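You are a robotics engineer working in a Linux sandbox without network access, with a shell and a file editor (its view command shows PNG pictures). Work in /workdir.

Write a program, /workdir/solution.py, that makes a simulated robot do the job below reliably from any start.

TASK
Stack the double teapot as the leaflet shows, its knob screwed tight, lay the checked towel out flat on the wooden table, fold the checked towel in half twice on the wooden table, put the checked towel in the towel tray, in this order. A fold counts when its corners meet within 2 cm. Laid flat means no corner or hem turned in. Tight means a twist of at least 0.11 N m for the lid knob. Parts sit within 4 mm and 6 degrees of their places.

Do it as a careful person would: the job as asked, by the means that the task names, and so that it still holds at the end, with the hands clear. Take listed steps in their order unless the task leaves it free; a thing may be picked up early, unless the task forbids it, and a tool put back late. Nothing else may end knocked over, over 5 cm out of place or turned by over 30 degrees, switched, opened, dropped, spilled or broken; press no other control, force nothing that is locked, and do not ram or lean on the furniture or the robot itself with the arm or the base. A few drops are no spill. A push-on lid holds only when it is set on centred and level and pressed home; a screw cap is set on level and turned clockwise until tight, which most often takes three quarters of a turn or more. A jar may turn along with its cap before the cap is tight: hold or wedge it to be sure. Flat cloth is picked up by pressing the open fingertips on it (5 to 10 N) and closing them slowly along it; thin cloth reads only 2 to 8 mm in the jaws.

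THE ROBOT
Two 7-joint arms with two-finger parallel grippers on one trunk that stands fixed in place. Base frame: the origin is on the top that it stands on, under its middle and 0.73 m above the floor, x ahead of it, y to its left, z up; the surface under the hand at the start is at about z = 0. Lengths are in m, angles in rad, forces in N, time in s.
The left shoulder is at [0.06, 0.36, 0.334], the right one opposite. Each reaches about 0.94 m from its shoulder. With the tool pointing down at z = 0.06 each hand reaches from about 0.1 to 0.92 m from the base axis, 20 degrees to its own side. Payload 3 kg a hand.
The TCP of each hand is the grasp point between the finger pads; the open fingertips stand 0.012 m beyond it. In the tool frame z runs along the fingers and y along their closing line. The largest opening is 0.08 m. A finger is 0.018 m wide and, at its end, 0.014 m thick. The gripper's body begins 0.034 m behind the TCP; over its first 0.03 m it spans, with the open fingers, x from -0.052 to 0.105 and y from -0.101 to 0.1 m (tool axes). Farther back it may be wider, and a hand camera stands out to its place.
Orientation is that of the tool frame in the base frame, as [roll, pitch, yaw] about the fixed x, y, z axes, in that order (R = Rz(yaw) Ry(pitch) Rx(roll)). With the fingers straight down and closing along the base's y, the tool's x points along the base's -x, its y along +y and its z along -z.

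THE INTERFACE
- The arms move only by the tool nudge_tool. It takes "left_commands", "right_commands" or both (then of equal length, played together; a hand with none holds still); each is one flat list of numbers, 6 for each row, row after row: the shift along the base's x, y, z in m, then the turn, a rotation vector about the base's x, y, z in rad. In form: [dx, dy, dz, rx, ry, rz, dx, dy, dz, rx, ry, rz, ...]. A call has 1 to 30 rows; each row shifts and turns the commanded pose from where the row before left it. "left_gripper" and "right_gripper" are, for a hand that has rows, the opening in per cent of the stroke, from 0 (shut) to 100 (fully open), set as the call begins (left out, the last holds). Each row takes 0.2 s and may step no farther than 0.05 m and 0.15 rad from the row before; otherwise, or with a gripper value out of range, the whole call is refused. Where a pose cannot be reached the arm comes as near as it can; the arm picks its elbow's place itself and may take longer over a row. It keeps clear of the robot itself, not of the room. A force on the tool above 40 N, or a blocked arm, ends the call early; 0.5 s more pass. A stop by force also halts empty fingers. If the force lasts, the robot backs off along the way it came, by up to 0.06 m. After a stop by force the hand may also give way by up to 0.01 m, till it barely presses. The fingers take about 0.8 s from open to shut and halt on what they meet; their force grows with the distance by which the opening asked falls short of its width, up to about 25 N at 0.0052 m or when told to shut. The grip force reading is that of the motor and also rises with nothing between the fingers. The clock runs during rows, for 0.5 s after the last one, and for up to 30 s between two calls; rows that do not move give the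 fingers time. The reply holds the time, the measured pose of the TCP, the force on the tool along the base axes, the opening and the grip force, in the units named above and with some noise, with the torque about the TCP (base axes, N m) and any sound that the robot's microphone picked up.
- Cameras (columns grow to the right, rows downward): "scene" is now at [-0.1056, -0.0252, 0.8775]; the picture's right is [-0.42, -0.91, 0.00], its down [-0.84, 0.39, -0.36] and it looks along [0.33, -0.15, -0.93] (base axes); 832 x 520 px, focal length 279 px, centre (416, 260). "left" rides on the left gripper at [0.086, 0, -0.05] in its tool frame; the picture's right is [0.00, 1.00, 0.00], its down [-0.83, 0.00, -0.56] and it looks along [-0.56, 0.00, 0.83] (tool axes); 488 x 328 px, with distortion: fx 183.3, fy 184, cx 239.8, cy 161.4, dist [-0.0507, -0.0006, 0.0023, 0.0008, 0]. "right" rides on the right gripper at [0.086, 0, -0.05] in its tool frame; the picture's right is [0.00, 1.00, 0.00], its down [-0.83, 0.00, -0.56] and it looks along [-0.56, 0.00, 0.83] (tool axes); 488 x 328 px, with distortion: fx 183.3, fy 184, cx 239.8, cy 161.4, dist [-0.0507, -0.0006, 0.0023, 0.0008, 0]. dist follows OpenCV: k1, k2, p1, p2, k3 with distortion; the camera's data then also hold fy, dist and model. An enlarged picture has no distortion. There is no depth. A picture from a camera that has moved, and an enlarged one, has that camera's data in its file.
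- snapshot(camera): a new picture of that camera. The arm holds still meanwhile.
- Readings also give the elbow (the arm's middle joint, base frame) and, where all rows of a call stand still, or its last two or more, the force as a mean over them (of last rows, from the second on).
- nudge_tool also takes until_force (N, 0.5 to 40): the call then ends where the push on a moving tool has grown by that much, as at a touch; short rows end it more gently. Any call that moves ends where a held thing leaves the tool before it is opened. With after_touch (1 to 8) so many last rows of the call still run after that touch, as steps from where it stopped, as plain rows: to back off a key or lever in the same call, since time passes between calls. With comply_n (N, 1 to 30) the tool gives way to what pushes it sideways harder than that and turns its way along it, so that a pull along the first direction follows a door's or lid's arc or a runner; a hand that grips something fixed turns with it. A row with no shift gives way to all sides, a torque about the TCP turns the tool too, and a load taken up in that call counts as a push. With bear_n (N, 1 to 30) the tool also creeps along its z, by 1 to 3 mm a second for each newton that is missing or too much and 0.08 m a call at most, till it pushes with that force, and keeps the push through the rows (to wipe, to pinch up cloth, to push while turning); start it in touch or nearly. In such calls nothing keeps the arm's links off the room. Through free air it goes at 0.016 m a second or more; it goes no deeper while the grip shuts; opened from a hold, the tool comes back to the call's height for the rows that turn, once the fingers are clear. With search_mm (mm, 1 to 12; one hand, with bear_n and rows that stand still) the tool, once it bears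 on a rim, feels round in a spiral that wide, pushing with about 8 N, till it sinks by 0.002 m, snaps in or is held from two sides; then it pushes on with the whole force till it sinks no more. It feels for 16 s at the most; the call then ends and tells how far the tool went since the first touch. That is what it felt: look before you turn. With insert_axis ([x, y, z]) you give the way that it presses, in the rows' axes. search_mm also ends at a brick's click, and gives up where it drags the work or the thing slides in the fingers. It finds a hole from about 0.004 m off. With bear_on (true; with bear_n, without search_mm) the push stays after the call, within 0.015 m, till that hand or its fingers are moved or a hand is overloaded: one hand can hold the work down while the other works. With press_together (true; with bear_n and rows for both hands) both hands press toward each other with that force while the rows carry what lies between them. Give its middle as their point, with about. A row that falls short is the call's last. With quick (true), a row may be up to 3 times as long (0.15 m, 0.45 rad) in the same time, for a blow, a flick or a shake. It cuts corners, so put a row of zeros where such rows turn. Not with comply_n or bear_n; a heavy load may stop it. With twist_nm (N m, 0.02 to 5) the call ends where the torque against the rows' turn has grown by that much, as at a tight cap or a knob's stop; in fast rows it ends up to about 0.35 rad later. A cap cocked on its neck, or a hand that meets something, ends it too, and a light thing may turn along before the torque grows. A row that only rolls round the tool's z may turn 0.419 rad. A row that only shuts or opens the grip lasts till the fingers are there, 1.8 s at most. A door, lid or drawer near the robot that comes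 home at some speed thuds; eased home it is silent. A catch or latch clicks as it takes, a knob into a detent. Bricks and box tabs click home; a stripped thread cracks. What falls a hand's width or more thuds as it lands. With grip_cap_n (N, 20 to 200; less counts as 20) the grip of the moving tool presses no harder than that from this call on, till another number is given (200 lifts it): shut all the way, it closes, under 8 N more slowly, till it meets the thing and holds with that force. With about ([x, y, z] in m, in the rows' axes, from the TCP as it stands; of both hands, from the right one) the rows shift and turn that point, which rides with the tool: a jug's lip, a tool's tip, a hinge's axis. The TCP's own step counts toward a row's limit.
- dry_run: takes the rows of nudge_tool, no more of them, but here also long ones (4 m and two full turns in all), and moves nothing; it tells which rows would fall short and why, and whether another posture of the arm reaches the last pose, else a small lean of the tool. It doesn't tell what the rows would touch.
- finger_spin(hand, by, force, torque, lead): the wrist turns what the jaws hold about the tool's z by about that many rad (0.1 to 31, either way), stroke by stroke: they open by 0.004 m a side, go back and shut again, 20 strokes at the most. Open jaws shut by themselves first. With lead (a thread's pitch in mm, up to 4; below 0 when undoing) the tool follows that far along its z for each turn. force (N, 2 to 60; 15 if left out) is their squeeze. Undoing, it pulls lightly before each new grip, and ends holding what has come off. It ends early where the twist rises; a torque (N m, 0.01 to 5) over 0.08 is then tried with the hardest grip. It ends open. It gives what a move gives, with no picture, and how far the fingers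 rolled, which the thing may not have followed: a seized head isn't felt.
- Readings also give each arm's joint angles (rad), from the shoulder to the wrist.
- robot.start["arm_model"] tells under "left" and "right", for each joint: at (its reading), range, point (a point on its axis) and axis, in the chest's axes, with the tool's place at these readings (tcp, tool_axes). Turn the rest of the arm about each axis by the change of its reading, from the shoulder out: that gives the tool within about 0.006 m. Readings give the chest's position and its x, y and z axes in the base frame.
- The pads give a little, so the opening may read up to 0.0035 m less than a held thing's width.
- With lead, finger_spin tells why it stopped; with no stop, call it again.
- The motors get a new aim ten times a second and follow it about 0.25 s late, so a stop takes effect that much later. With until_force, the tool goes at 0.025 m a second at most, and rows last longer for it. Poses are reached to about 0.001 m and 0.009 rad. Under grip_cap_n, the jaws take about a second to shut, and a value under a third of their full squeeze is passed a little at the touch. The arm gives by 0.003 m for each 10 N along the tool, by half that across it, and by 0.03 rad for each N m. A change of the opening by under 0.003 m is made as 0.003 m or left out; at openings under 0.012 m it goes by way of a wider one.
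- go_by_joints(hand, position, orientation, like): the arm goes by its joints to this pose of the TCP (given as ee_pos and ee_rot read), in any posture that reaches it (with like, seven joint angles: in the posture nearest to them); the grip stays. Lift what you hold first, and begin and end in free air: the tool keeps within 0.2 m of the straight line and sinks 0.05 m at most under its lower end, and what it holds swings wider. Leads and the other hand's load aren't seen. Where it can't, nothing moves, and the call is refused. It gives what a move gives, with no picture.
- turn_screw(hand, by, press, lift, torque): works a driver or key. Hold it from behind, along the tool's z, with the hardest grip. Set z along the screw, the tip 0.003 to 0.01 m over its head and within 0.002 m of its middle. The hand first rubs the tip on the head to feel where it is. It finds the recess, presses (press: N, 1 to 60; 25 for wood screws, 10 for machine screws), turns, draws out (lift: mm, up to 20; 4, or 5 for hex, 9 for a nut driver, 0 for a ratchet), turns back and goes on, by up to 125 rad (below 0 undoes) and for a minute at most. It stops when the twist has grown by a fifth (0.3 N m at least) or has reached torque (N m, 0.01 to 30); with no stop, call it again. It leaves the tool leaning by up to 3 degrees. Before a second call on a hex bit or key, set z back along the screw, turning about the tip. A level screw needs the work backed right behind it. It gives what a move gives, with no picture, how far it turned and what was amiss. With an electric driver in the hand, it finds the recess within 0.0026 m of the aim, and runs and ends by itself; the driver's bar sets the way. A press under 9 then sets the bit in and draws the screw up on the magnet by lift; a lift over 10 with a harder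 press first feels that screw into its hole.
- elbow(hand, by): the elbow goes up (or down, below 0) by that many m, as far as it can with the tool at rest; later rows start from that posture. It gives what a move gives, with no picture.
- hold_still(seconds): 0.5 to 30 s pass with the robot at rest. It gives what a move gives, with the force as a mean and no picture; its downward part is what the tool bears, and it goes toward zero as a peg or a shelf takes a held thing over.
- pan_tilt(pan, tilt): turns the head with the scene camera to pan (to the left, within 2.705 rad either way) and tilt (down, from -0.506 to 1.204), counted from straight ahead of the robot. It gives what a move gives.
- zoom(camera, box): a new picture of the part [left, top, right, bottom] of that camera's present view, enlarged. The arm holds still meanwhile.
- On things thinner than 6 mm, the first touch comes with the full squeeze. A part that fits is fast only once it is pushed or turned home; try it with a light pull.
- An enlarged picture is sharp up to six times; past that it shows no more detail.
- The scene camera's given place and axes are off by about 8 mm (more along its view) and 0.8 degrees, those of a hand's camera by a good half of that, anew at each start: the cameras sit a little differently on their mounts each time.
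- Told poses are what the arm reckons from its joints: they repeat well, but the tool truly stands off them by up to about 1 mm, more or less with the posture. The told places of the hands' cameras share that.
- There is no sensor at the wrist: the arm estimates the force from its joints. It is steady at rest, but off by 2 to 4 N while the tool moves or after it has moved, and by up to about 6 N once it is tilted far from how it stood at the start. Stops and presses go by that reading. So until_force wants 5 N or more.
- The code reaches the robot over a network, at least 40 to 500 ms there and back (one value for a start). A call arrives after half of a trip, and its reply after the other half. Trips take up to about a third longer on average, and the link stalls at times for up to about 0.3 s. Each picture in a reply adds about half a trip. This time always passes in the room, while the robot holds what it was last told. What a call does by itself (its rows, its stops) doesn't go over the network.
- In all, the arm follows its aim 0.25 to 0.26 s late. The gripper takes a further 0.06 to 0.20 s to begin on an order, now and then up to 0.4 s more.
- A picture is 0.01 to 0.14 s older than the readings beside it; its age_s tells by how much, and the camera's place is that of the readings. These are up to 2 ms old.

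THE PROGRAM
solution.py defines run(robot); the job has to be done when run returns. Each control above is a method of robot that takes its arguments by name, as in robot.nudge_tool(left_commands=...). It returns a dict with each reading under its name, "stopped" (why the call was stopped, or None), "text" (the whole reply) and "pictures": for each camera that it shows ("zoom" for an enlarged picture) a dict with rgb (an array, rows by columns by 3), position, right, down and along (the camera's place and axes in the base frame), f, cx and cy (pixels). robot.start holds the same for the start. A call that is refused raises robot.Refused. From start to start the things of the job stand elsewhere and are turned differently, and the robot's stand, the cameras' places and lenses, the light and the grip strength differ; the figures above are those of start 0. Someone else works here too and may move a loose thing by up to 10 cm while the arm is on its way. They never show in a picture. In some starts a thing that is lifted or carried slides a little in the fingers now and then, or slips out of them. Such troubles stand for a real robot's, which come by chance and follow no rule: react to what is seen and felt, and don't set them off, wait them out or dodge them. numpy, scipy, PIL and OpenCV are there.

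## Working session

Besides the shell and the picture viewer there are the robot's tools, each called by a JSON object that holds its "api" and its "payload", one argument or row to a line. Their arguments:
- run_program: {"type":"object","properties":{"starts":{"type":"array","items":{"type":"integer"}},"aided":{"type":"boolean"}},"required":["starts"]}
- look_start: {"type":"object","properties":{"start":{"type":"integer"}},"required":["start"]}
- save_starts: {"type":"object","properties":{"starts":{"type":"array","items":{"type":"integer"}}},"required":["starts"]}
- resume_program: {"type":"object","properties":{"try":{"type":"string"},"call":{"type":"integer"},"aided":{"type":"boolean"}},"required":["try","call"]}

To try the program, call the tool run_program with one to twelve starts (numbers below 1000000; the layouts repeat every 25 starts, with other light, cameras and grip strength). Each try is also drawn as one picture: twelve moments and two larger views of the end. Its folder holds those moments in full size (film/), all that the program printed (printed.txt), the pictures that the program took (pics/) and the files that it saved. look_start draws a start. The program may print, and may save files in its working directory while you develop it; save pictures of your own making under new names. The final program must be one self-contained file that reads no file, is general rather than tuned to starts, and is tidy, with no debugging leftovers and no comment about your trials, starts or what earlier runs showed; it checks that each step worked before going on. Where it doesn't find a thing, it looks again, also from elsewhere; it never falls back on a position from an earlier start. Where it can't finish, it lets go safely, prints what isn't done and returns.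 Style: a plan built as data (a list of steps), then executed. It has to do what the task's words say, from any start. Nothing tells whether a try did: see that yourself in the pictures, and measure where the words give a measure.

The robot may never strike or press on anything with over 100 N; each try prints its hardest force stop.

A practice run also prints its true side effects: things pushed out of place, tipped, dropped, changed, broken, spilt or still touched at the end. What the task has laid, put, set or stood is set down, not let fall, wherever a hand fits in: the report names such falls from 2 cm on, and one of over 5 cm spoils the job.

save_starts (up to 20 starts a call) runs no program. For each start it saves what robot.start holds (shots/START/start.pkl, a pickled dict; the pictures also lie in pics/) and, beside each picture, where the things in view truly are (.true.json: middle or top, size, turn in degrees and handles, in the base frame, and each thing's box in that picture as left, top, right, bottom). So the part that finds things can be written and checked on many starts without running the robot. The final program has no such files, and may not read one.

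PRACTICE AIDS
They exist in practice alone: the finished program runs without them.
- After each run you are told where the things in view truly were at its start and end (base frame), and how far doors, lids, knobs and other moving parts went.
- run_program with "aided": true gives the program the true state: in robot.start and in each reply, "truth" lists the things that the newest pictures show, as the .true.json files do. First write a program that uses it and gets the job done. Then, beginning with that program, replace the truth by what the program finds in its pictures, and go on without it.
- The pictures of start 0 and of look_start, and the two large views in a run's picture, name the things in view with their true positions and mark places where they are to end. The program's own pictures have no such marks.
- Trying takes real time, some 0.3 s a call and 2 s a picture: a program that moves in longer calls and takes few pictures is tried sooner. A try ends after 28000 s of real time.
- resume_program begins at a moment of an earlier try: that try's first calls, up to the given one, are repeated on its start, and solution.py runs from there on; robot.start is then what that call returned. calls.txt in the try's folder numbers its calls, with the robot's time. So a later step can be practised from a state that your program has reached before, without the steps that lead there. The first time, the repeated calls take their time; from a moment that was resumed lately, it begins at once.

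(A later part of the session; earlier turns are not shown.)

```bash
cd /workdir && tail -n +201 tab.txt; python3 -c "
import cv2,numpy as np
for k in range(3):
    ims=[]
    for s in range(k*9,k*9+9):
        if s<25:
            im=cv2.imread(f'shots/{s}/pics/000_scene.png')[20:400,200:600].copy(); cv2.putText(im,str(s),(5,25),0,0.8,(0,255,0),2)
        else: im=np.zeros((380,400,3),np.uint8)
        ims.append(cv2.resize(im,None,fx=1.3,fy=1.3,interpolation=cv2.INTER_CUBIC))
    cv2.imwrite(f'pics/m{k}.png',np.vstack([np.hstack(ims[i*3:i*3+3]) for i in range(3)]))
"
```

```text
--- 17 [0.5571, -0.0508, 0.3551] [0.4365, -0.5109, 0.3259] [-0.583, 1.19] [-0.109 -0.034  0.878] 278.8 183.3
   checked towel [0.365, -0.117, 0.01] [[0.553, -0.107, 0.001], [0.354, 0.083, 0.001], [0.363, -0.124, 0.013], [0.361, -0.322, 0.002]] 0.59 0.033
   drying board [0.622, -0.339, 0.005] [0.29, 0.32, 0.01] 135.0 0
   enamel kettle [0.559, -0.315, 0.06] [0.238, 0.142, 0.1] 45.0 0
   enamel teapot [0.643, -0.446, 0.05] [0.178, 0.106, 0.079] 45.0 0
   knob collar [0.843, -0.371, 0.004] [0.029, 0.028, 0.008] -67.0 0
   lid knob [0.615, -0.077, 0.01] [0.025, 0.025, 0.02] 43.0 0
   tea strainer [0.81, -0.436, 0.028] [0.059, 0.059, 0.055] 46.0 0
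   teapot leaflet [0.456, -0.652, 0.133] [0.42, 0.193, 0.265] 125.0 0
   teapot lid [0.711, -0.206, 0.03] [0.059, 0.059, 0.039] -113.0 0
   towel tray [0.168, 0.143, 0.004] [0.199, 0.264] 126.0 
   wooden table [0.265, -0.251, 0.0] [1.38, 0.79] 135.0 
--- 18 [0.5583, -0.0457, 0.3456] [0.6943, -0.3601, 0.3449] [-0.283, 1.21] [-0.103 -0.016  0.877] 278.8 183.3
   checked towel [0.37, -0.15, 0.01] [[0.557, -0.157, 0.001], [0.377, 0.05, 0.001], [0.367, -0.157, 0.013], [0.346, -0.354, 0.002]] 0.59 0.034
   drying board [0.645, -0.353, 0.005] [0.29, 0.32, 0.01] 133.0 0
   enamel kettle [0.581, -0.327, 0.06] [0.238, 0.142, 0.1] 43.0 0
   enamel teapot [0.721, -0.509, 0.046] [0.178, 0.106, 0.079] 53.0 11
   knob collar [0.739, -0.226, 0.014] [0.029, 0.028, 0.008] -129.0 0
   lid knob [0.657, -0.149, 0.02] [0.025, 0.025, 0.02] 137.0 0
   tea strainer [0.894, -0.39, 0.026] [0.059, 0.059, 0.055] -139.0 80
   teapot leaflet [0.49, -0.67, 0.133] [0.42, 0.193, 0.265] 124.0 0
   teapot lid [0.791, -0.29, 0.03] [0.059, 0.059, 0.039] 123.0 0
   towel tray [0.134, 0.155, 0.004] [0.199, 0.264] 132.0 
   wooden table [0.265, -0.251, 0.0] [1.38, 0.79] 135.0 
--- 19 [0.5971, -0.0014, 0.3179] [0.6943, -0.3601, 0.3176] [-0.656, 1.201] [-0.113 -0.036  0.877] 292.4 183.3
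   checked towel [0.331, -0.089, 0.01] [[0.519, -0.092, 0.001], [0.334, 0.111, 0.001], [0.328, -0.097, 0.013], [0.313, -0.294, 0.002]] 0.59 0.033
   drying board [0.663, -0.372, 0.005] [0.29, 0.32, 0.01] 136.0 0
   enamel kettle [0.598, -0.35, 0.06] [0.238, 0.142, 0.1] 46.0 0
   enamel teapot [0.751, -0.515, 0.047] [0.178, 0.106, 0.079] -179.0 11
   knob collar [0.527, -0.145, 0.004] [0.029, 0.028, 0.008] 67.0 0
   lid knob [0.586, -0.122, 0.01] [0.025, 0.025, 0.02] 48.0 0
   tea strainer [0.875, -0.355, 0.038] [0.059, 0.059, 0.055] -76.0 0
   teapot leaflet [0.48, -0.653, 0.133] [0.42, 0.193, 0.265] 128.0 0
   teapot lid [0.755, -0.302, 0.03] [0.059, 0.059, 0.039] 136.0 0
   towel tray [0.151, 0.179, 0.004] [0.199, 0.264] 141.0 
   wooden table [0.265, -0.251, 0.0] [1.38, 0.79] 135.0 
--- 20 [0.5279, -0.0221, 0.2838] [0.6947, -0.3601, 0.2844] [-0.698, 1.201] [-0.114 -0.038  0.877] 299.4 183.3
   checked towel [0.353, -0.118, 0.01] [[0.54, -0.094, 0.001], [0.33, 0.08, 0.001], [0.351, -0.127, 0.013], [0.363, -0.323, 0.002]] 0.6 0.034
   drying board [0.622, -0.339, 0.005] [0.29, 0.32, 0.01] 135.0 0
   enamel kettle [0.558, -0.316, 0.06] [0.238, 0.142, 0.1] 45.0 0
   enamel teapot [0.643, -0.446, 0.05] [0.178, 0.106, 0.079] 45.0 0
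   knob collar [0.87, -0.397, 0.004] [0.029, 0.028, 0.008] -78.0 0
   lid knob [0.828, -0.282, 0.01] [0.025, 0.025, 0.02] -8.0 0
   tea strainer [0.657, -0.111, 0.032] [0.059, 0.059, 0.055] -81.0 14
   teapot leaflet [0.472, -0.639, 0.133] [0.42, 0.193, 0.265] 145.0 0
   teapot lid [0.716, -0.271, 0.03] [0.059, 0.059, 0.039] 135.0 0
   towel tray [0.134, 0.15, 0.004] [0.199, 0.264] 136.0 
   wooden table [0.265, -0.251, 0.0] [1.38, 0.79] 135.0 
--- 21 [0.4845, 0.0264, 0.3851] [0.6942, -0.3605, 0.2405] [-0.407, 1.211] [-0.106 -0.023  0.876] 278.8 183.3
   checked towel [0.385, -0.05, 0.01] [[0.572, -0.041, 0.001], [0.375, 0.15, 0.001], [0.383, -0.058, 0.013], [0.38, -0.255, 0.002]] 0.59 0.034
   drying board [0.622, -0.339, 0.005] [0.29, 0.32, 0.01] 135.0 0
   enamel kettle [0.558, -0.316, 0.06] [0.238, 0.142, 0.1] 45.0 0
   enamel teapot [0.764, -0.47, 0.04] [0.178, 0.106, 0.079] 134.0 0
   knob collar [0.508, -0.179, 0.004] [0.029, 0.028, 0.008] 68.0 0
   lid knob [0.67, -0.122, 0.01] [0.025, 0.025, 0.02] -30.0 0
   tea strainer [0.76, -0.289, 0.038] [0.059, 0.059, 0.055] -24.0 0
   teapot leaflet [0.444, -0.641, 0.133] [0.42, 0.193, 0.265] 148.0 0
   teapot lid [0.846, -0.388, 0.02] [0.059, 0.059, 0.039] 162.0 0
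   towel tray [0.165, 0.153, 0.004] [0.199, 0.264] 145.0 
   wooden table [0.265, -0.251, 0.0] [1.38, 0.79] 135.0 
--- 22 [0.5513, -0.0948, 0.3177] [0.3438, -0.4552, 0.3886] [-0.628, 1.185] [-0.111 -0.036  0.878] 304.2 183.3
   checked towel [0.352, -0.211, 0.01] [[0.537, -0.18, 0.001], [0.318, -0.013, 0.001], [0.351, -0.219, 0.013], [0.37, -0.415, 0.002]] 0.6 0.034
   enamel kettle [0.57, -0.386, 0.06] [0.238, 0.142, 0.1] 46.0 0
   enamel teapot [0.658, -0.515, 0.05] [0.178, 0.106, 0.079] 46.0 0
   knob collar [0.816, -0.602, 0.004] [0.029, 0.028, 0.008] 1.0 0
   lid knob [0.605, -0.183, 0.01] [0.025, 0.025, 0.02] 104.0 0
   tea strainer [0.864, -0.374, 0.028] [0.059, 0.059, 0.055] 30.0 0
   teapot leaflet [0.481, -0.71, 0.133] [0.42, 0.193, 0.265] 143.0 0
   teapot lid [0.727, -0.338, 0.03] [0.059, 0.059, 0.039] 136.0 0
   towel tray [0.175, 0.12, 0.004] [0.199, 0.264] 137.0 
   wooden table [0.265, -0.322, 0.0] [1.38, 0.79] 135.0 
--- 23 [0.4846, 0.0174, 0.3115] [0.4771, -0.4857, 0.3636] [-0.571, 1.213] [-0.111 -0.032  0.877] 288.3 183.3
   checked towel [0.322, -0.095, 0.01] [[0.51, -0.102, 0.001], [0.33, 0.105, 0.002], [0.319, -0.102, 0.013], [0.298, -0.298, 0.002]] 0.58 0.033
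   drying board [0.622, -0.339, 0.005] [0.29, 0.32, 0.01] 135.0 0
   enamel kettle [0.559, -0.315, 0.06] [0.238, 0.142, 0.1] 45.0 0
   enamel teapot [0.67, -0.473, 0.05] [0.178, 0.106, 0.079] 134.0 0
   knob collar [0.849, -0.328, 0.009] [0.029, 0.028, 0.008] 47.0 25
   lid knob [0.605, -0.122, 0.01] [0.025, 0.025, 0.02] -45.0 0
   tea strainer [0.779, -0.373, 0.038] [0.059, 0.059, 0.055] -96.0 0
   teapot leaflet [0.408, -0.585, 0.133] [0.42, 0.193, 0.265] 136.0 0
   teapot lid [0.716, -0.271, 0.03] [0.059, 0.059, 0.039] 135.0 0
   towel tray [0.154, 0.147, 0.004] [0.199, 0.264] 129.0 
   wooden table [0.265, -0.251, 0.0] [1.38, 0.79] 135.0 
--- 24 [0.5566, -0.0557, 0.3205] [0.4222, -0.527, 0.3541] [-0.119, 1.143] [-0.096 -0.008  0.881] 375.1 183.3
   checked towel [0.376, -0.235, 0.01] [[0.526, -0.348, 0.001], [0.495, -0.074, 0.001], [0.37, -0.24, 0.013], [0.24, -0.388, 0.002]] 0.6 0.034
   drying board [0.4, -0.58, 0.005] [0.29, 0.32, 0.01] 90.0 0
   enamel kettle [0.372, -0.518, 0.06] [0.238, 0.142, 0.1] 0.0 0
   enamel teapot [0.339, -0.67, 0.05] [0.178, 0.106, 0.079] 0.0 0
   knob collar [0.473, -0.384, 0.004] [0.029, 0.028, 0.008] -20.0 0
   lid knob [0.588, -0.655, 0.01] [0.025, 0.025, 0.02] 145.0 0
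   tea strainer [0.354, -0.771, 0.028] [0.059, 0.059, 0.055] 4.0 0
   teapot leaflet [0.112, -0.716, 0.133] [0.42, 0.193, 0.265] 91.0 0
   teapot lid [0.553, -0.766, 0.02] [0.059, 0.059, 0.039] -90.0 0
   towel tray [0.37, 0.083, 0.015] [0.205, 0.27, 0.03] 96.0 0
   wooden table [0.21, -0.265, 0.0] [1.38, 0.79] 90.0 
```

View /workdir/pics/m0.png

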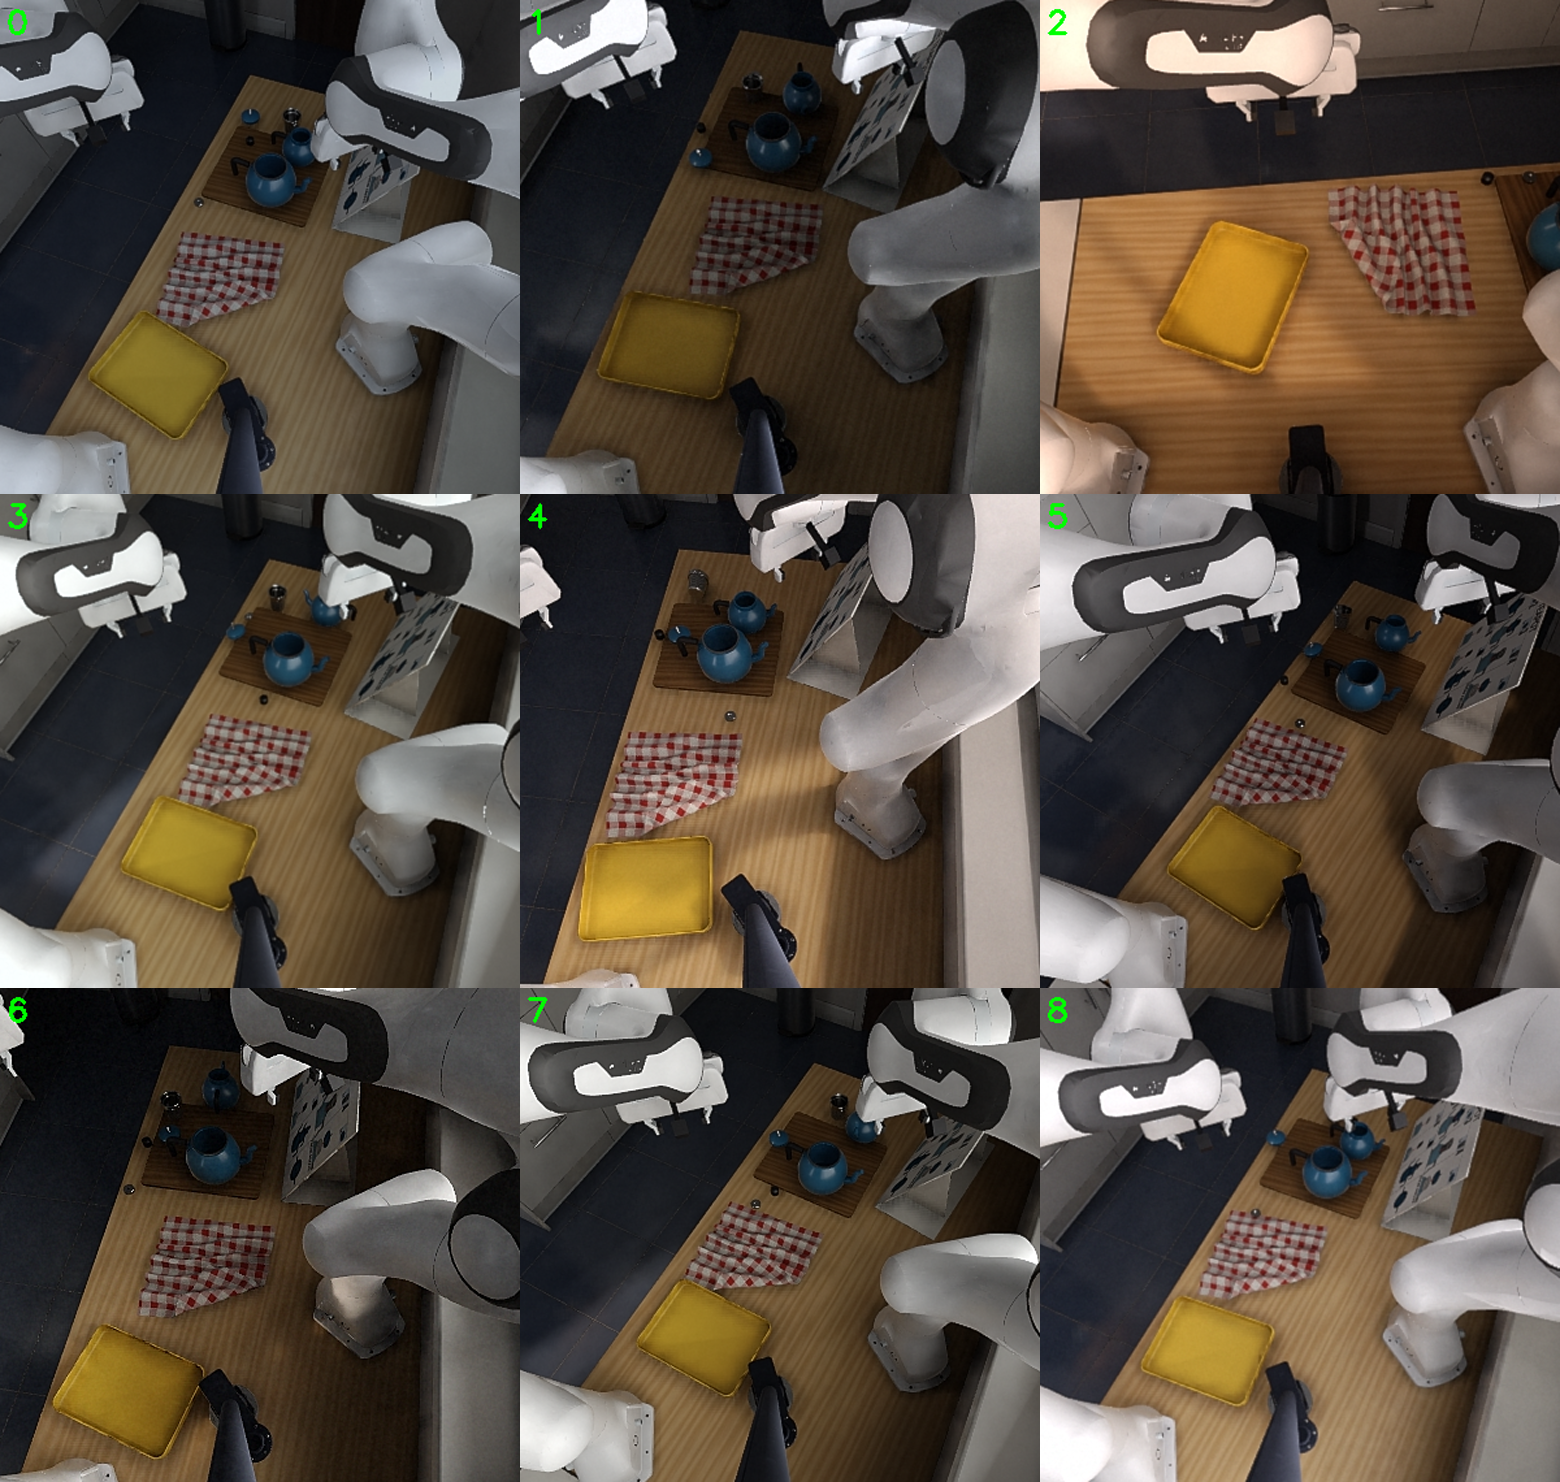

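```bash
mkdir -p /workdir/dev && cd /workdir && cat > dev/base.py <<'EOF'
import numpy as np, cv2, pickle
from scipy.spatial.transform import Rotation as Rot
np.set_printoptions(precision=4, suppress=True, linewidth=160)

def down(yaw):
    """tool straight down, tool x (camera side) pointing along yaw"""
    c, s = np.cos(yaw), np.sin(yaw)
    return np.array([[c, s, 0], [s, -c, 0], [0, 0, -1.0]])

class Bot:
    def __init__(s, robot):
        s.r = robot; s.last = robot.start; s.truth = {}
        s.note(robot.start)
    def note(s, rep):
        if 'left_ee_pos' in rep: s.last = rep
        for t in rep.get('truth', []) or []:
            s.truth[t['name']] = t
        return rep
    def pos(s, h): return np.array(s.last[h + '_ee_pos'])
    def rot(s, h): return Rot.from_euler('xyz', s.last[h + '_ee_rot']).as_matrix()
    def rows(s, h, p, R, step=0.045, turn=0.14):
        d = np.array(p) - s.pos(h)
        w = Rot.from_matrix(R @ s.rot(h).T).as_rotvec() if R is not None else np.zeros(3)
        n = int(max(1, np.ceil(np.linalg.norm(d) / step), np.ceil(np.linalg.norm(w) / turn)))
        return [list(d / n) + list(w / n)] * n
    def play(s, h, rows, grip=None, **kw):
        for i in range(0, len(rows), 30):
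            a = {h + '_commands': [float(x) for r in rows[i:i + 30] for x in r]}
            if grip is not None: a[h + '_gripper'] = grip
            rep = s.note(s.r.nudge_tool(**a, **kw))
            if rep['stopped']: print('STOP', rep['stopped']); break
        return rep
    def move(s, h, p, R=None, grip=None, step=0.045, turn=0.14, **kw):
        return s.play(h, s.rows(h, p, R, step, turn), grip, **kw)
    def snap(s, cam): return s.note(s.r.snapshot(camera=cam))
    def zoom(s, cam, box): return s.note(s.r.zoom(camera=cam, box=[int(b) for b in box]))
EOF
cat dev/base.py > solution.py; cat >> solution.py <<'EOF'

def run(robot):
    b = Bot(robot)
    print(robot.start.keys())
    print(robot.start['truth'])
    r = b.zoom('scene', [330, 90, 470, 200]); print(r['text']); print(r.keys()); print({k:v for k,v in r['pictures']['zoom'].items() if k!='rgb'}, r['pictures']['zoom']['rgb'].shape)
    b.zoom('scene', [300, 180, 450, 290])
    L = b.truth['teapot leaflet']; c = np.array(L['centre'])
    # left hand looks at leaflet
    r = b.move('left', [0.62, -0.2, 0.33], down(np.radians(-150+360)) ); print(r['text']); print(r['pictures'].keys())
    r = b.move('right', [0.3, -0.3, 0.4]); print(r['text'])
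    b.snap('left')
    Rt = Rot.from_rotvec(np.array([np.cos(np.radians(139)), np.sin(np.radians(139)), 0])*0).as_matrix()
    r = b.move('right', [0.5, -0.45, 0.33], down(np.radians(49))); print(r['text'])
    b.snap('right')
    r = b.zoom('right', [100, 20, 400, 220]); print({k:v for k,v in r['pictures']['zoom'].items() if k!='rgb'}, r['pictures']['zoom']['rgb'].shape)
EOF
```

```text
(no output)
```

{"api": "run_program", "payload": {
  "starts": [0],
  "aided": true
}}

```text
start 0: the program ran to its end; ended at 8 s after 8 calls; force stops 0; side effects: none; picture: runs/004_start0/film.png
truly, at the start (base frame, m): enamel kettle middle [0.559, -0.315, 0.06], turned 45.0 degrees; enamel teapot middle [0.643, -0.446, 0.05], turned 45.0 degrees; tea strainer middle [0.757, -0.478, 0.028], turned 127.0 degrees; teapot lid middle [0.852, -0.378, 0.02], turned 0.0 degrees; knob collar middle [0.612, -0.112, 0.004], turned 166.0 degrees; lid knob middle [0.751, -0.333, 0.02], turned -158.0 degrees; checked towel middle [0.356, -0.076, 0.01], its own corners [[0.54, -0.034, 0.001], [0.321, 0.109, 0.019], [0.355, -0.083, 0.014], [0.387, -0.279, 0.002]], 59% lying open; wooden table top [0.265, -0.251, 0.0], turned 135.0 degrees; towel tray top [0.182, 0.142, 0.004], turned 123.0 degrees; teapot leaflet middle [0.471, -0.629, 0.133], turned 139.0 degrees; drying board middle [0.622, -0.339, 0.005], turned 135.0 degrees
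truly, at the end (base frame, m): enamel kettle middle [0.559, -0.315, 0.06], turned 45.0 degrees; enamel teapot middle [0.643, -0.446, 0.05], turned 45.0 degrees; tea strainer middle [0.757, -0.478, 0.028], turned 127.0 degrees; teapot lid middle [0.852, -0.378, 0.02], turned 0.0 degrees; knob collar middle [0.612, -0.112, 0.004], turned 166.0 degrees; lid knob middle [0.751, -0.333, 0.02], turned -158.0 degrees; checked towel middle [0.356, -0.076, 0.01], its own corners [[0.54, -0.034, 0.001], [0.321, 0.109, 0.019], [0.355, -0.083, 0.014], [0.387, -0.279, 0.002]], 59% lying open; wooden table top [0.265, -0.251, 0.0], turned 135.0 degrees; towel tray top [0.182, 0.142, 0.004], turned 123.0 degrees; teapot leaflet middle [0.471, -0.629, 0.133], turned 139.0 degrees; drying board middle [0.622, -0.339, 0.005], turned 135.0 degrees
t of reach, approached as far as the arm can: row 6 (row 6: the arm is stretched; short by 0.017 m and 0.035 rad)
right_ee_pos: [0.3329, -0.4056, 0.3163]
right_ee_rot: [3.142, 0.0, 3.142]
right_wrist_force: [-0.1, -0.2, -0.6]
right_torque: [0.03, 0.01, -0.04]
right_finger_gap: 0.08
right_finger_force: 0.0
right_joint angles: [0.009, -0.916, -0.166, 2.866, -0.141, 1.189, -0.04]
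right_elbow: [-0.1409, -0.3747, 0.591]
left joints allow a turn about the tool's z of: [4.887, -0.873]
chest position: [-0.0, -0.0002, 0.3341]
chest axes: [[1.0, -0.0001, 0.0], [0.0001, 1.0, 0.0], [0.0, 0.0, 1.0]]
head pan, tilt: [-0.435, 1.197]
dict_keys([])
t: 4.0
left_ee_pos: [0.617, -0.1835, 0.3295]
left_ee_rot: [-3.141, 0.002, -2.655]
left_wrist_force: [-1.8, 0.5, 0.6]
left_torque: [-0.07, -0.23, 0.04]
left_finger_gap: 0.08
left_finger_force: 0.0
left_joint angles: [0.757, 1.019, 0.051, 0.487, -0.045, 1.637, 1.271]
left_elbow: [0.2842, 0.1418, 0.429]
right_ee_pos: [0.2996, -0.2998, 0.3992]
right_ee_rot: [-3.138, 0.002, -3.142]
right_wrist_force: [0.9, -0.1, 0.3]
right_torque: [-0.06, 0.19, 0.08]
right_finger_gap: 0.08
right_finger_force: 0.1
right_joint angles: [0.152, -1.045, 0.068, 2.719, 0.056, 1.468, 0.18]
right_elbow: [-0.17, -0.3902, 0.5642]
right joints allow a turn about the tool's z of: [2.443, -4.887]
chest position: [-0.0, -0.0002, 0.3341]
chest axes: [[1.0, 0.0, 0.0], [0.0, 1.0, 0.0], [0.0, 0.0, 1.0]]
head pan, tilt: [-0.435, 1.197]
t: 8.1
left_ee_pos: [0.6171, -0.1836, 0.3296]
left_ee_rot: [-3.141, 0.002, -2.655]
left_wrist_force: [-1.9, 0.7, 0.6]
left_torque: [-0.1, -0.22, 0.03]
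left_finger_gap: 0.08
left_finger_force: 0.0
left_joint angles: [0.759, 1.021, 0.051, 0.485, -0.045, 1.635, 1.271]
left_elbow: [0.2842, 0.1418, 0.429]
right_ee_pos: [0.5005, -0.4492, 0.3298]
right_ee_rot: [3.14, 0.0, 0.857]
right_wrist_force: [0.3, 1.4, -0.5]
right_torque: [0.03, 0.14, 0.15]
right_finger_gap: 0.08
right_finger_force: 0.1
right_joint angles: [-0.581, -0.311, 0.361, 2.393, 0.124, 1.044, 1.986]
right_elbow: [0.0558, -0.3228, 0.6579]
right joints allow a turn about the tool's z of: [0.175, -6.283]
chest position: [-0.0, -0.0002, 0.3341]
chest axes: [[1.0, 0.0, 0.0], [0.0, 1.0, 0.0], [0.0, 0.0, 1.0]]
head pan, tilt: [-0.435, 1.197]
{'position': array([ 0.5567, -0.3848,  0.3809]), 'right': array([ 0.7576, -0.6527,  0.0033]), 'down': array([-0.5416, -0.6259,  0.5612]), 'along': array([-0.3642, -0.427 , -0.8277]), 'f': 273.9, 'cx': 226.3, 'cy': 234.0, 'age_s': 0.035} (327, 488, 3)
```

```bash
cd /workdir/runs/004_start0; ls -R; cat calls.txt; head -c 5000 printed.txt | cut -c1-400
```

```text
.:
calls.txt
film
film.png
pics
printed.txt
solution.py

./film:
00_0s.png
01_0s.png
02_0s.png
03_8s.png
04_8s.png
05_8s.png
06_8s.png
07_8s.png
08_8s.png
09_8s.png
10_8s.png
11_8s.png

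./pics:
000_left.json
000_left.png
000_right.json
000_right.png
000_scene.json
000_scene.png
001_zoom.json
001_zoom.png
002_zoom.json
002_zoom.png
005_left.json
005_left.png
008_right.json
008_right.png
009_zoom.json
009_zoom.png
1 0.1 s zoom
2 0.2 s zoom
3 2.6 s nudge_tool
4 4.0 s nudge_tool
5 4.0 s snapshot
6 8.1 s nudge_tool
7 8.2 s snapshot
8 8.4 s zoom
dict_keys(['stopped', 'text', 't', 'left_ee_pos', 'left_ee_rot', 'left_wrist_force', 'left_torque', 'left_finger_gap', 'left_finger_force', 'left_joint angles', 'left_elbow', 'right_ee_pos', 'right_ee_rot', 'right_wrist_force', 'right_torque', 'right_finger_gap', 'right_finger_force', 'right_joint angles', 'right_elbow', 'chest position', 'chest axes', 'head pan, tilt', 'truth', 'pictures', 'arm_m
[{'name': 'enamel kettle', 'centre': [0.559, -0.315, 0.06], 'size': [0.238, 0.142, 0.1], 'yaw': 45.0, 'tilt': 0, 'foot_top_z': [0.01, 0.11]}, {'name': 'enamel teapot', 'centre': [0.643, -0.446, 0.05], 'size': [0.178, 0.106, 0.079], 'yaw': 45.0, 'tilt': 0, 'foot_top_z': [0.01, 0.089]}, {'name': 'tea strainer', 'centre': [0.757, -0.478, 0.028], 'size': [0.059, 0.059, 0.055], 'yaw': 127.0, 'tilt': 0,
4.73 times; it has an f, cx and cy of its own
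dict_keys(['stopped', 'text', '4.73 times; it has an f, cx and cy of its own', 'truth', 'pictures'])
{'position': array([-0.1056, -0.0252,  0.8775]), 'right': array([-0.4205, -0.9073,  0.    ]), 'down': array([-0.8448,  0.3915, -0.3649]), 'along': array([ 0.331 , -0.1534, -0.9311]), 'f': 1318.0, 'cx': 491.6, 'cy': 803.6, 'age_s': 0.047} (520, 832, 3)
t: 2.6
left_ee_pos: [0.6169, -0.1839, 0.3293]
left_ee_rot: [3.141, 0.002, -2.653]
left_wrist_force: [-1.7, 0.6, 0.4]
left_torque: [-0.08, -0.22, 0.02]
left_finger_gap: 0.08
left_finger_force: 0.0
left_joint angles: [0.759, 1.021, 0.051, 0.485, -0.045, 1.635, 1.271]
left_elbow: [0.2842, 0.1418, 0.429]
left hand out of reach, approached as far as the arm can: row 6 (row 6: the arm is stretched; short by 0.017 m and 0.035 rad)
right_ee_pos: [0.3329, -0.4056, 0.3163]
right_ee_rot: [3.142, 0.0, 3.142]
right_wrist_force: [-0.1, -0.2, -0.6]
right_torque: [0.03, 0.01, -0.04]
right_finger_gap: 0.08
right_finger_force: 0.0
right_joint angles: [0.009, -0.916, -0.166, 2.866, -0.141, 1.189, -0.04]
right_elbow: [-0.1409, -0.3747, 0.591]
left joints allow a turn about the tool's z of: [4.887, -0.873]
chest position: [-0.0, -0.0002, 0.3341]
chest axes: [[1.0, -0.0001, 0.0], [0.0001, 1.0, 0.0], [0.0, 0.0, 1.0]]
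head pan, tilt: [-0.435, 1.197]
dict_keys([])
t: 4.0
left_ee_pos: [0.617, -0.1835, 0.3295]
left_ee_rot: [-3.141, 0.002, -2.655]
left_wrist_force: [-1.8, 0.5, 0.6]
left_torque: [-0.07, -0.23, 0.04]
left_finger_gap: 0.08
left_finger_force: 0.0
left_joint angles: [0.757, 1.019, 0.051, 0.487, -0.045, 1.637, 1.271]
left_elbow: [0.2842, 0.1418, 0.429]
right_ee_pos: [0.2996, -0.2998, 0.3992]
right_ee_rot: [-3.138, 0.002, -3.142]
right_wrist_force: [0.9, -0.1, 0.3]
right_torque: [-0.06, 0.19, 0.08]
right_finger_gap: 0.08
right_finger_force: 0.1
right_joint angles: [0.152, -1.045, 0.068, 2.719, 0.056, 1.468, 0.18]
right_elbow: [-0.17, -0.3902, 0.5642]
right joints allow a turn about the tool's z of: [2.443, -4.887]
chest position: [-0.0, -0.0002, 0.3341]
chest axes: [[1.0, 0.0, 0.0], [0.0, 1.0, 0.0], [0.0, 0.0, 1.0]]
head pan, tilt: [-0.435, 1.197]
t: 8.1
left_ee_pos: [0.6171, -0.1836, 0.3296]
left_ee_rot: [-3.141, 0.002, -2.655]
left_wrist_force: [-1.9, 0.7, 0.6]
left_torque: [-0.1, -0.22, 0.03]
left_finger_gap: 0.08
left_finger_force: 0.0
left_joint angles: [0.759, 1.021, 0.051, 0.485, -0.045, 1.635, 1.271]
left_elbow: [0.2842, 0.1418, 0.429]
right_ee_pos: [0.5005, -0.4492, 0.3298]
right_ee_rot: [3.14, 0.0, 0.857]
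right_wrist_force: [0.3, 1.4, -0.5]
right_torque: [0.03, 0.14, 0.15]
right_finger_gap: 0.08
right_finger_force: 0.1
right_joint angles: [-0.581, -0.311, 0.361, 2.393, 0.124, 1.044, 1.986]
right_elbow: [0.0558, -0.3228, 0.6579]
right joints allow a turn about the tool's z of: [0.175, -6.283]
chest position: [-0.0, -0.0002, 0.3341]
chest axes: [[1.0, 0.0, 0.0], [0.0, 1.0, 0.0], [0.0, 0.0, 1.0]]
head pan, tilt: [-0.435, 1.197]
```

View /workdir/runs/004_start0/film.png

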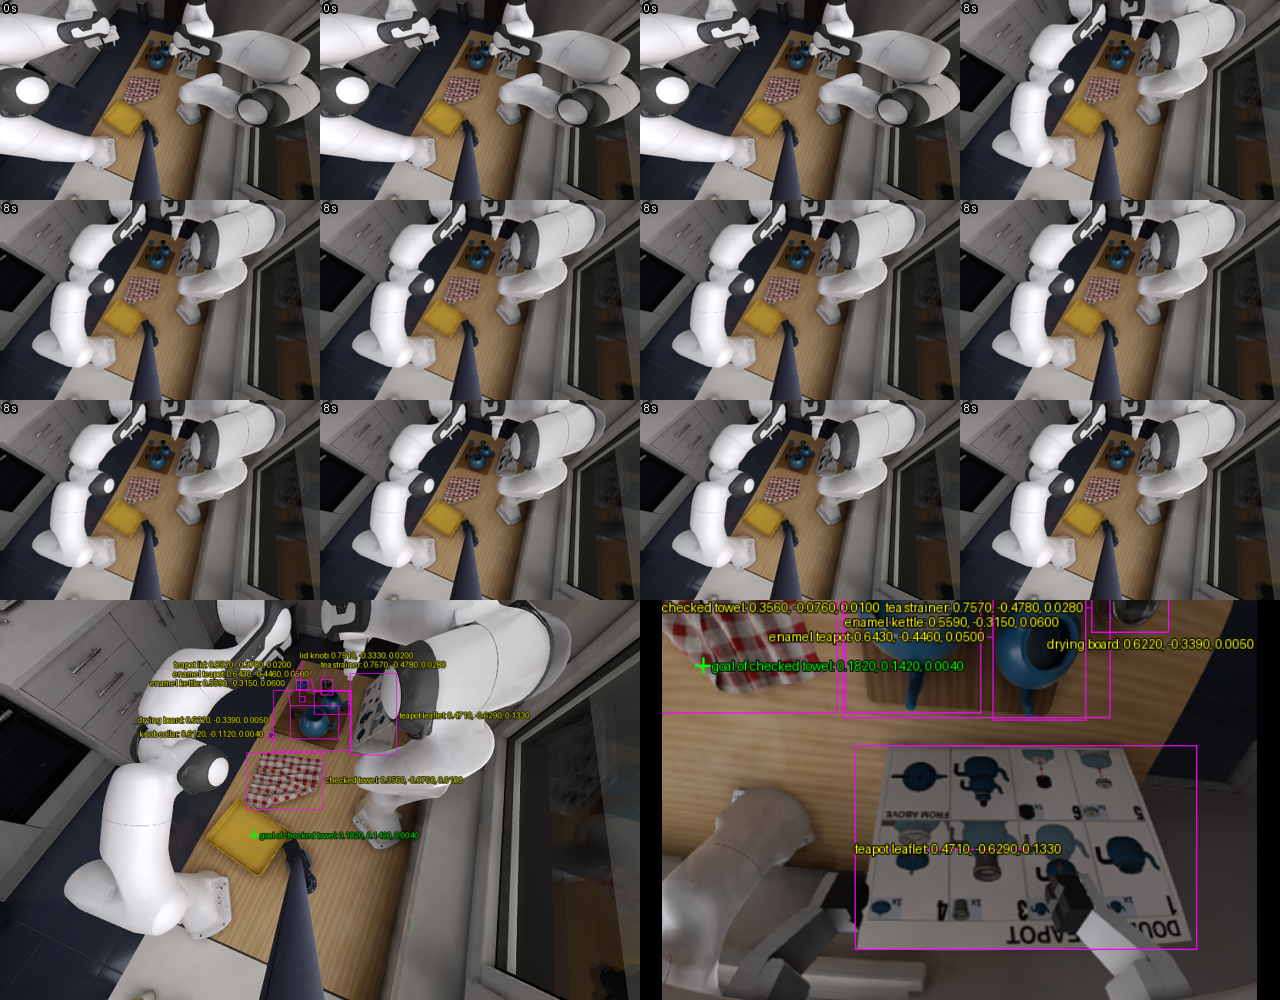

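```bash
cd /workdir/runs/004_start0; python3 -c "
import cv2,numpy as np
a=cv2.imread('pics/009_zoom.png')[::-1,::-1]
cv2.imwrite('/workdir/pics/a.png',cv2.resize(a,None,fx=2,fy=2,interpolation=cv2.INTER_CUBIC))"
```

```text
(no output)
```

View /workdir/runs/004_start0/pics/001_zoom.png

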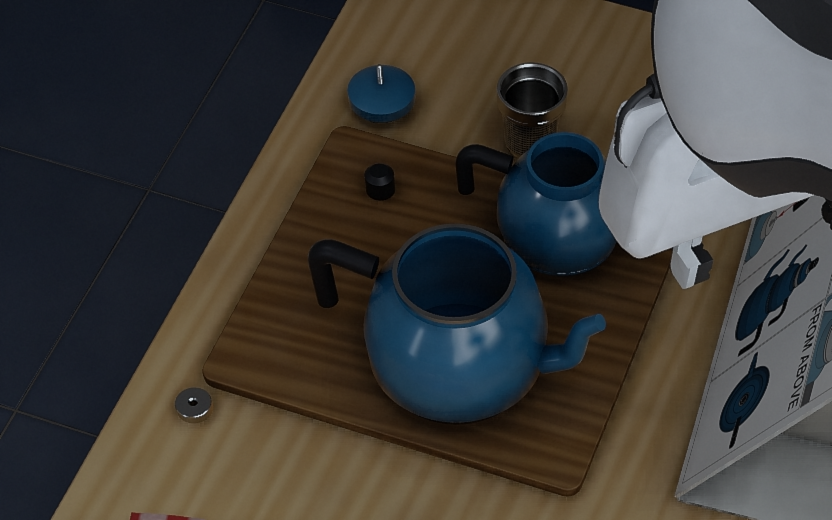

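View /workdir/runs/004_start0/pics/002_zoom.png

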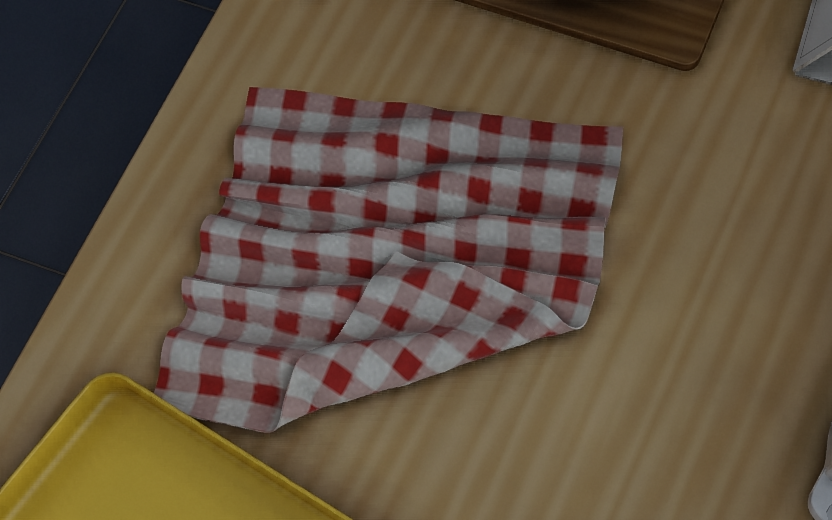

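```bash
cd /workdir; cat dev/base.py > solution.py; cat >> solution.py <<'EOF'

def run(robot):
    b = Bot(robot)
    ax = np.array([np.cos(np.radians(139)), np.sin(np.radians(139)), 0])
    b.move('left', [0.5, 0.2, 0.33])
    b.move('right', [0.5, -0.45, 0.33], down(np.radians(49)))
    R = Rot.from_rotvec(ax*0.45).as_matrix() @ down(np.radians(49))
    r = b.move('right', [0.58, -0.48, 0.27], R); print(r['text'])
    r = b.snap('right')
    P = r['pictures']['right']
    print({k:v for k,v in P.items() if k!='rgb'})
    for y in (40,110,170):
        for x in (110,200,290):
            b.zoom('right', [x,y,x+110,y+74])
    b.zoom('right', [90,30,410,240])
EOF
```

```text
(no output)
```

{"api": "run_program", "payload": {
  "starts": [0]
}}

```text
start 0: the program ran to its end; ended at 9 s after 14 calls; force stops 0; side effects: none; picture: runs/005_start0/film.png
truly, at the start (base frame, m): enamel kettle middle [0.559, -0.315, 0.06], turned 45.0 degrees; enamel teapot middle [0.643, -0.446, 0.05], turned 45.0 degrees; tea strainer middle [0.757, -0.478, 0.028], turned 127.0 degrees; teapot lid middle [0.852, -0.378, 0.02], turned 0.0 degrees; knob collar middle [0.612, -0.112, 0.004], turned 166.0 degrees; lid knob middle [0.751, -0.333, 0.02], turned -158.0 degrees; checked towel middle [0.356, -0.076, 0.01], its own corners [[0.54, -0.034, 0.001], [0.321, 0.109, 0.019], [0.355, -0.083, 0.014], [0.387, -0.279, 0.002]], 59% lying open; wooden table top [0.265, -0.251, 0.0], turned 135.0 degrees; towel tray top [0.182, 0.142, 0.004], turned 123.0 degrees; teapot leaflet middle [0.471, -0.629, 0.133], turned 139.0 degrees; drying board middle [0.622, -0.339, 0.005], turned 135.0 degrees
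truly, at the end (base frame, m): enamel kettle middle [0.559, -0.315, 0.06], turned 45.0 degrees; enamel teapot middle [0.643, -0.446, 0.05], turned 45.0 degrees; tea strainer middle [0.757, -0.478, 0.028], turned 127.0 degrees; teapot lid middle [0.852, -0.378, 0.02], turned 0.0 degrees; knob collar middle [0.612, -0.112, 0.004], turned 166.0 degrees; lid knob middle [0.751, -0.333, 0.02], turned -158.0 degrees; checked towel middle [0.356, -0.076, 0.01], its own corners [[0.54, -0.034, 0.001], [0.321, 0.109, 0.019], [0.355, -0.083, 0.014], [0.387, -0.279, 0.002]], 59% lying open; wooden table top [0.265, -0.251, 0.0], turned 135.0 degrees; towel tray top [0.182, 0.142, 0.004], turned 123.0 degrees; teapot leaflet middle [0.471, -0.629, 0.133], turned 139.0 degrees; drying board middle [0.622, -0.339, 0.005], turned 135.0 degrees
t: 7.5
left_ee_pos: [0.4995, 0.1992, 0.33]
left_ee_rot: [-3.14, -0.002, -3.138]
left_wrist_force: [-1.0, -0.3, 0.9]
left_torque: [0.06, -0.11, -0.04]
left_finger_gap: 0.08
left_finger_force: 0.0
left_joint angles: [0.367, -0.234, -0.016, 2.335, -0.002, 1.04, 0.356]
left_elbow: [0.067, 0.358, 0.661]
right_ee_pos: [0.5799, -0.4801, 0.27]
right_ee_rot: [-3.138, 0.454, 0.861]
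right_wrist_force: [0.7, -0.2, 0.5]
right_torque: [0.04, 0.12, -0.08]
right_finger_gap: 0.08
right_finger_force: 0.2
right_joint angles: [-2.056, -0.536, 1.817, 2.011, 0.122, 1.21, 1.969]
right_elbow: [0.2138, -0.24, 0.5961]
right joints allow a turn about the tool's z of: [0.698, -5.934]
chest position: [-0.0, -0.0003, 0.3341]
chest axes: [[1.0, 0.0, 0.0], [0.0, 1.0, 0.0], [0.0, 0.0, 1.0]]
head pan, tilt: [-0.435, 1.197]
{'position': array([ 0.645 , -0.4047,  0.2785]), 'right': array([ 0.7565, -0.6541, -0.0029]), 'down': array([-0.3238, -0.3785,  0.8672]), 'along': array([-0.5683, -0.655 , -0.4981]), 'f': 183.3, 'cx': 239.8, 'cy': 161.4, 'fy': 184.0, 'dist': array([-0.0507, -0.0006,  0.0023,  0.0008,  0.    ]), 'model': 'radial', 'age_s': 0.045}
```

```bash
cd /workdir/runs/005_start0; ls pics | head -40; python3 -c "
import cv2,numpy as np,glob,json
fs=sorted(glob.glob('pics/*_zoom.png'))
def cam(f): return json.load(open(f[:-3]+'json'))
# mosaic on common image plane
F=183.3*4.2; W,H=1500,1000; cx,cy=700,560
out=np.zeros((H,W,3),np.uint8)
for f in [fs[-1]]+fs[:-1]:
    c=cam(f); im=cv2.imread(f); s=F/c['f']
    M=np.array([[s,0,cx-s*c['cx']],[0,s,cy-s*c['cy']]])
    w=cv2.warpAffine(im,M,(W,H),flags=cv2.INTER_CUBIC); m=cv2.warpAffine(np.ones(im.shape[:2],np.uint8),M,(W,H),flags=cv2.INTER_NEAREST)
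    m=cv2.erode(m,np.ones((5,5)))>0
    out[m]=w[m]
cv2.imwrite('/workdir/pics/a.png',out[::-1,::-1])"
```

```text
000_left.json
000_left.png
000_right.json
000_right.png
000_scene.json
000_scene.png
005_right.json
005_right.png
006_zoom.json
006_zoom.png
007_zoom.json
007_zoom.png
008_zoom.json
008_zoom.png
009_zoom.json
009_zoom.png
010_zoom.json
010_zoom.png
011_zoom.json
011_zoom.png
012_zoom.json
012_zoom.png
013_zoom.json
013_zoom.png
014_zoom.json
014_zoom.png
015_zoom.json
015_zoom.png
```

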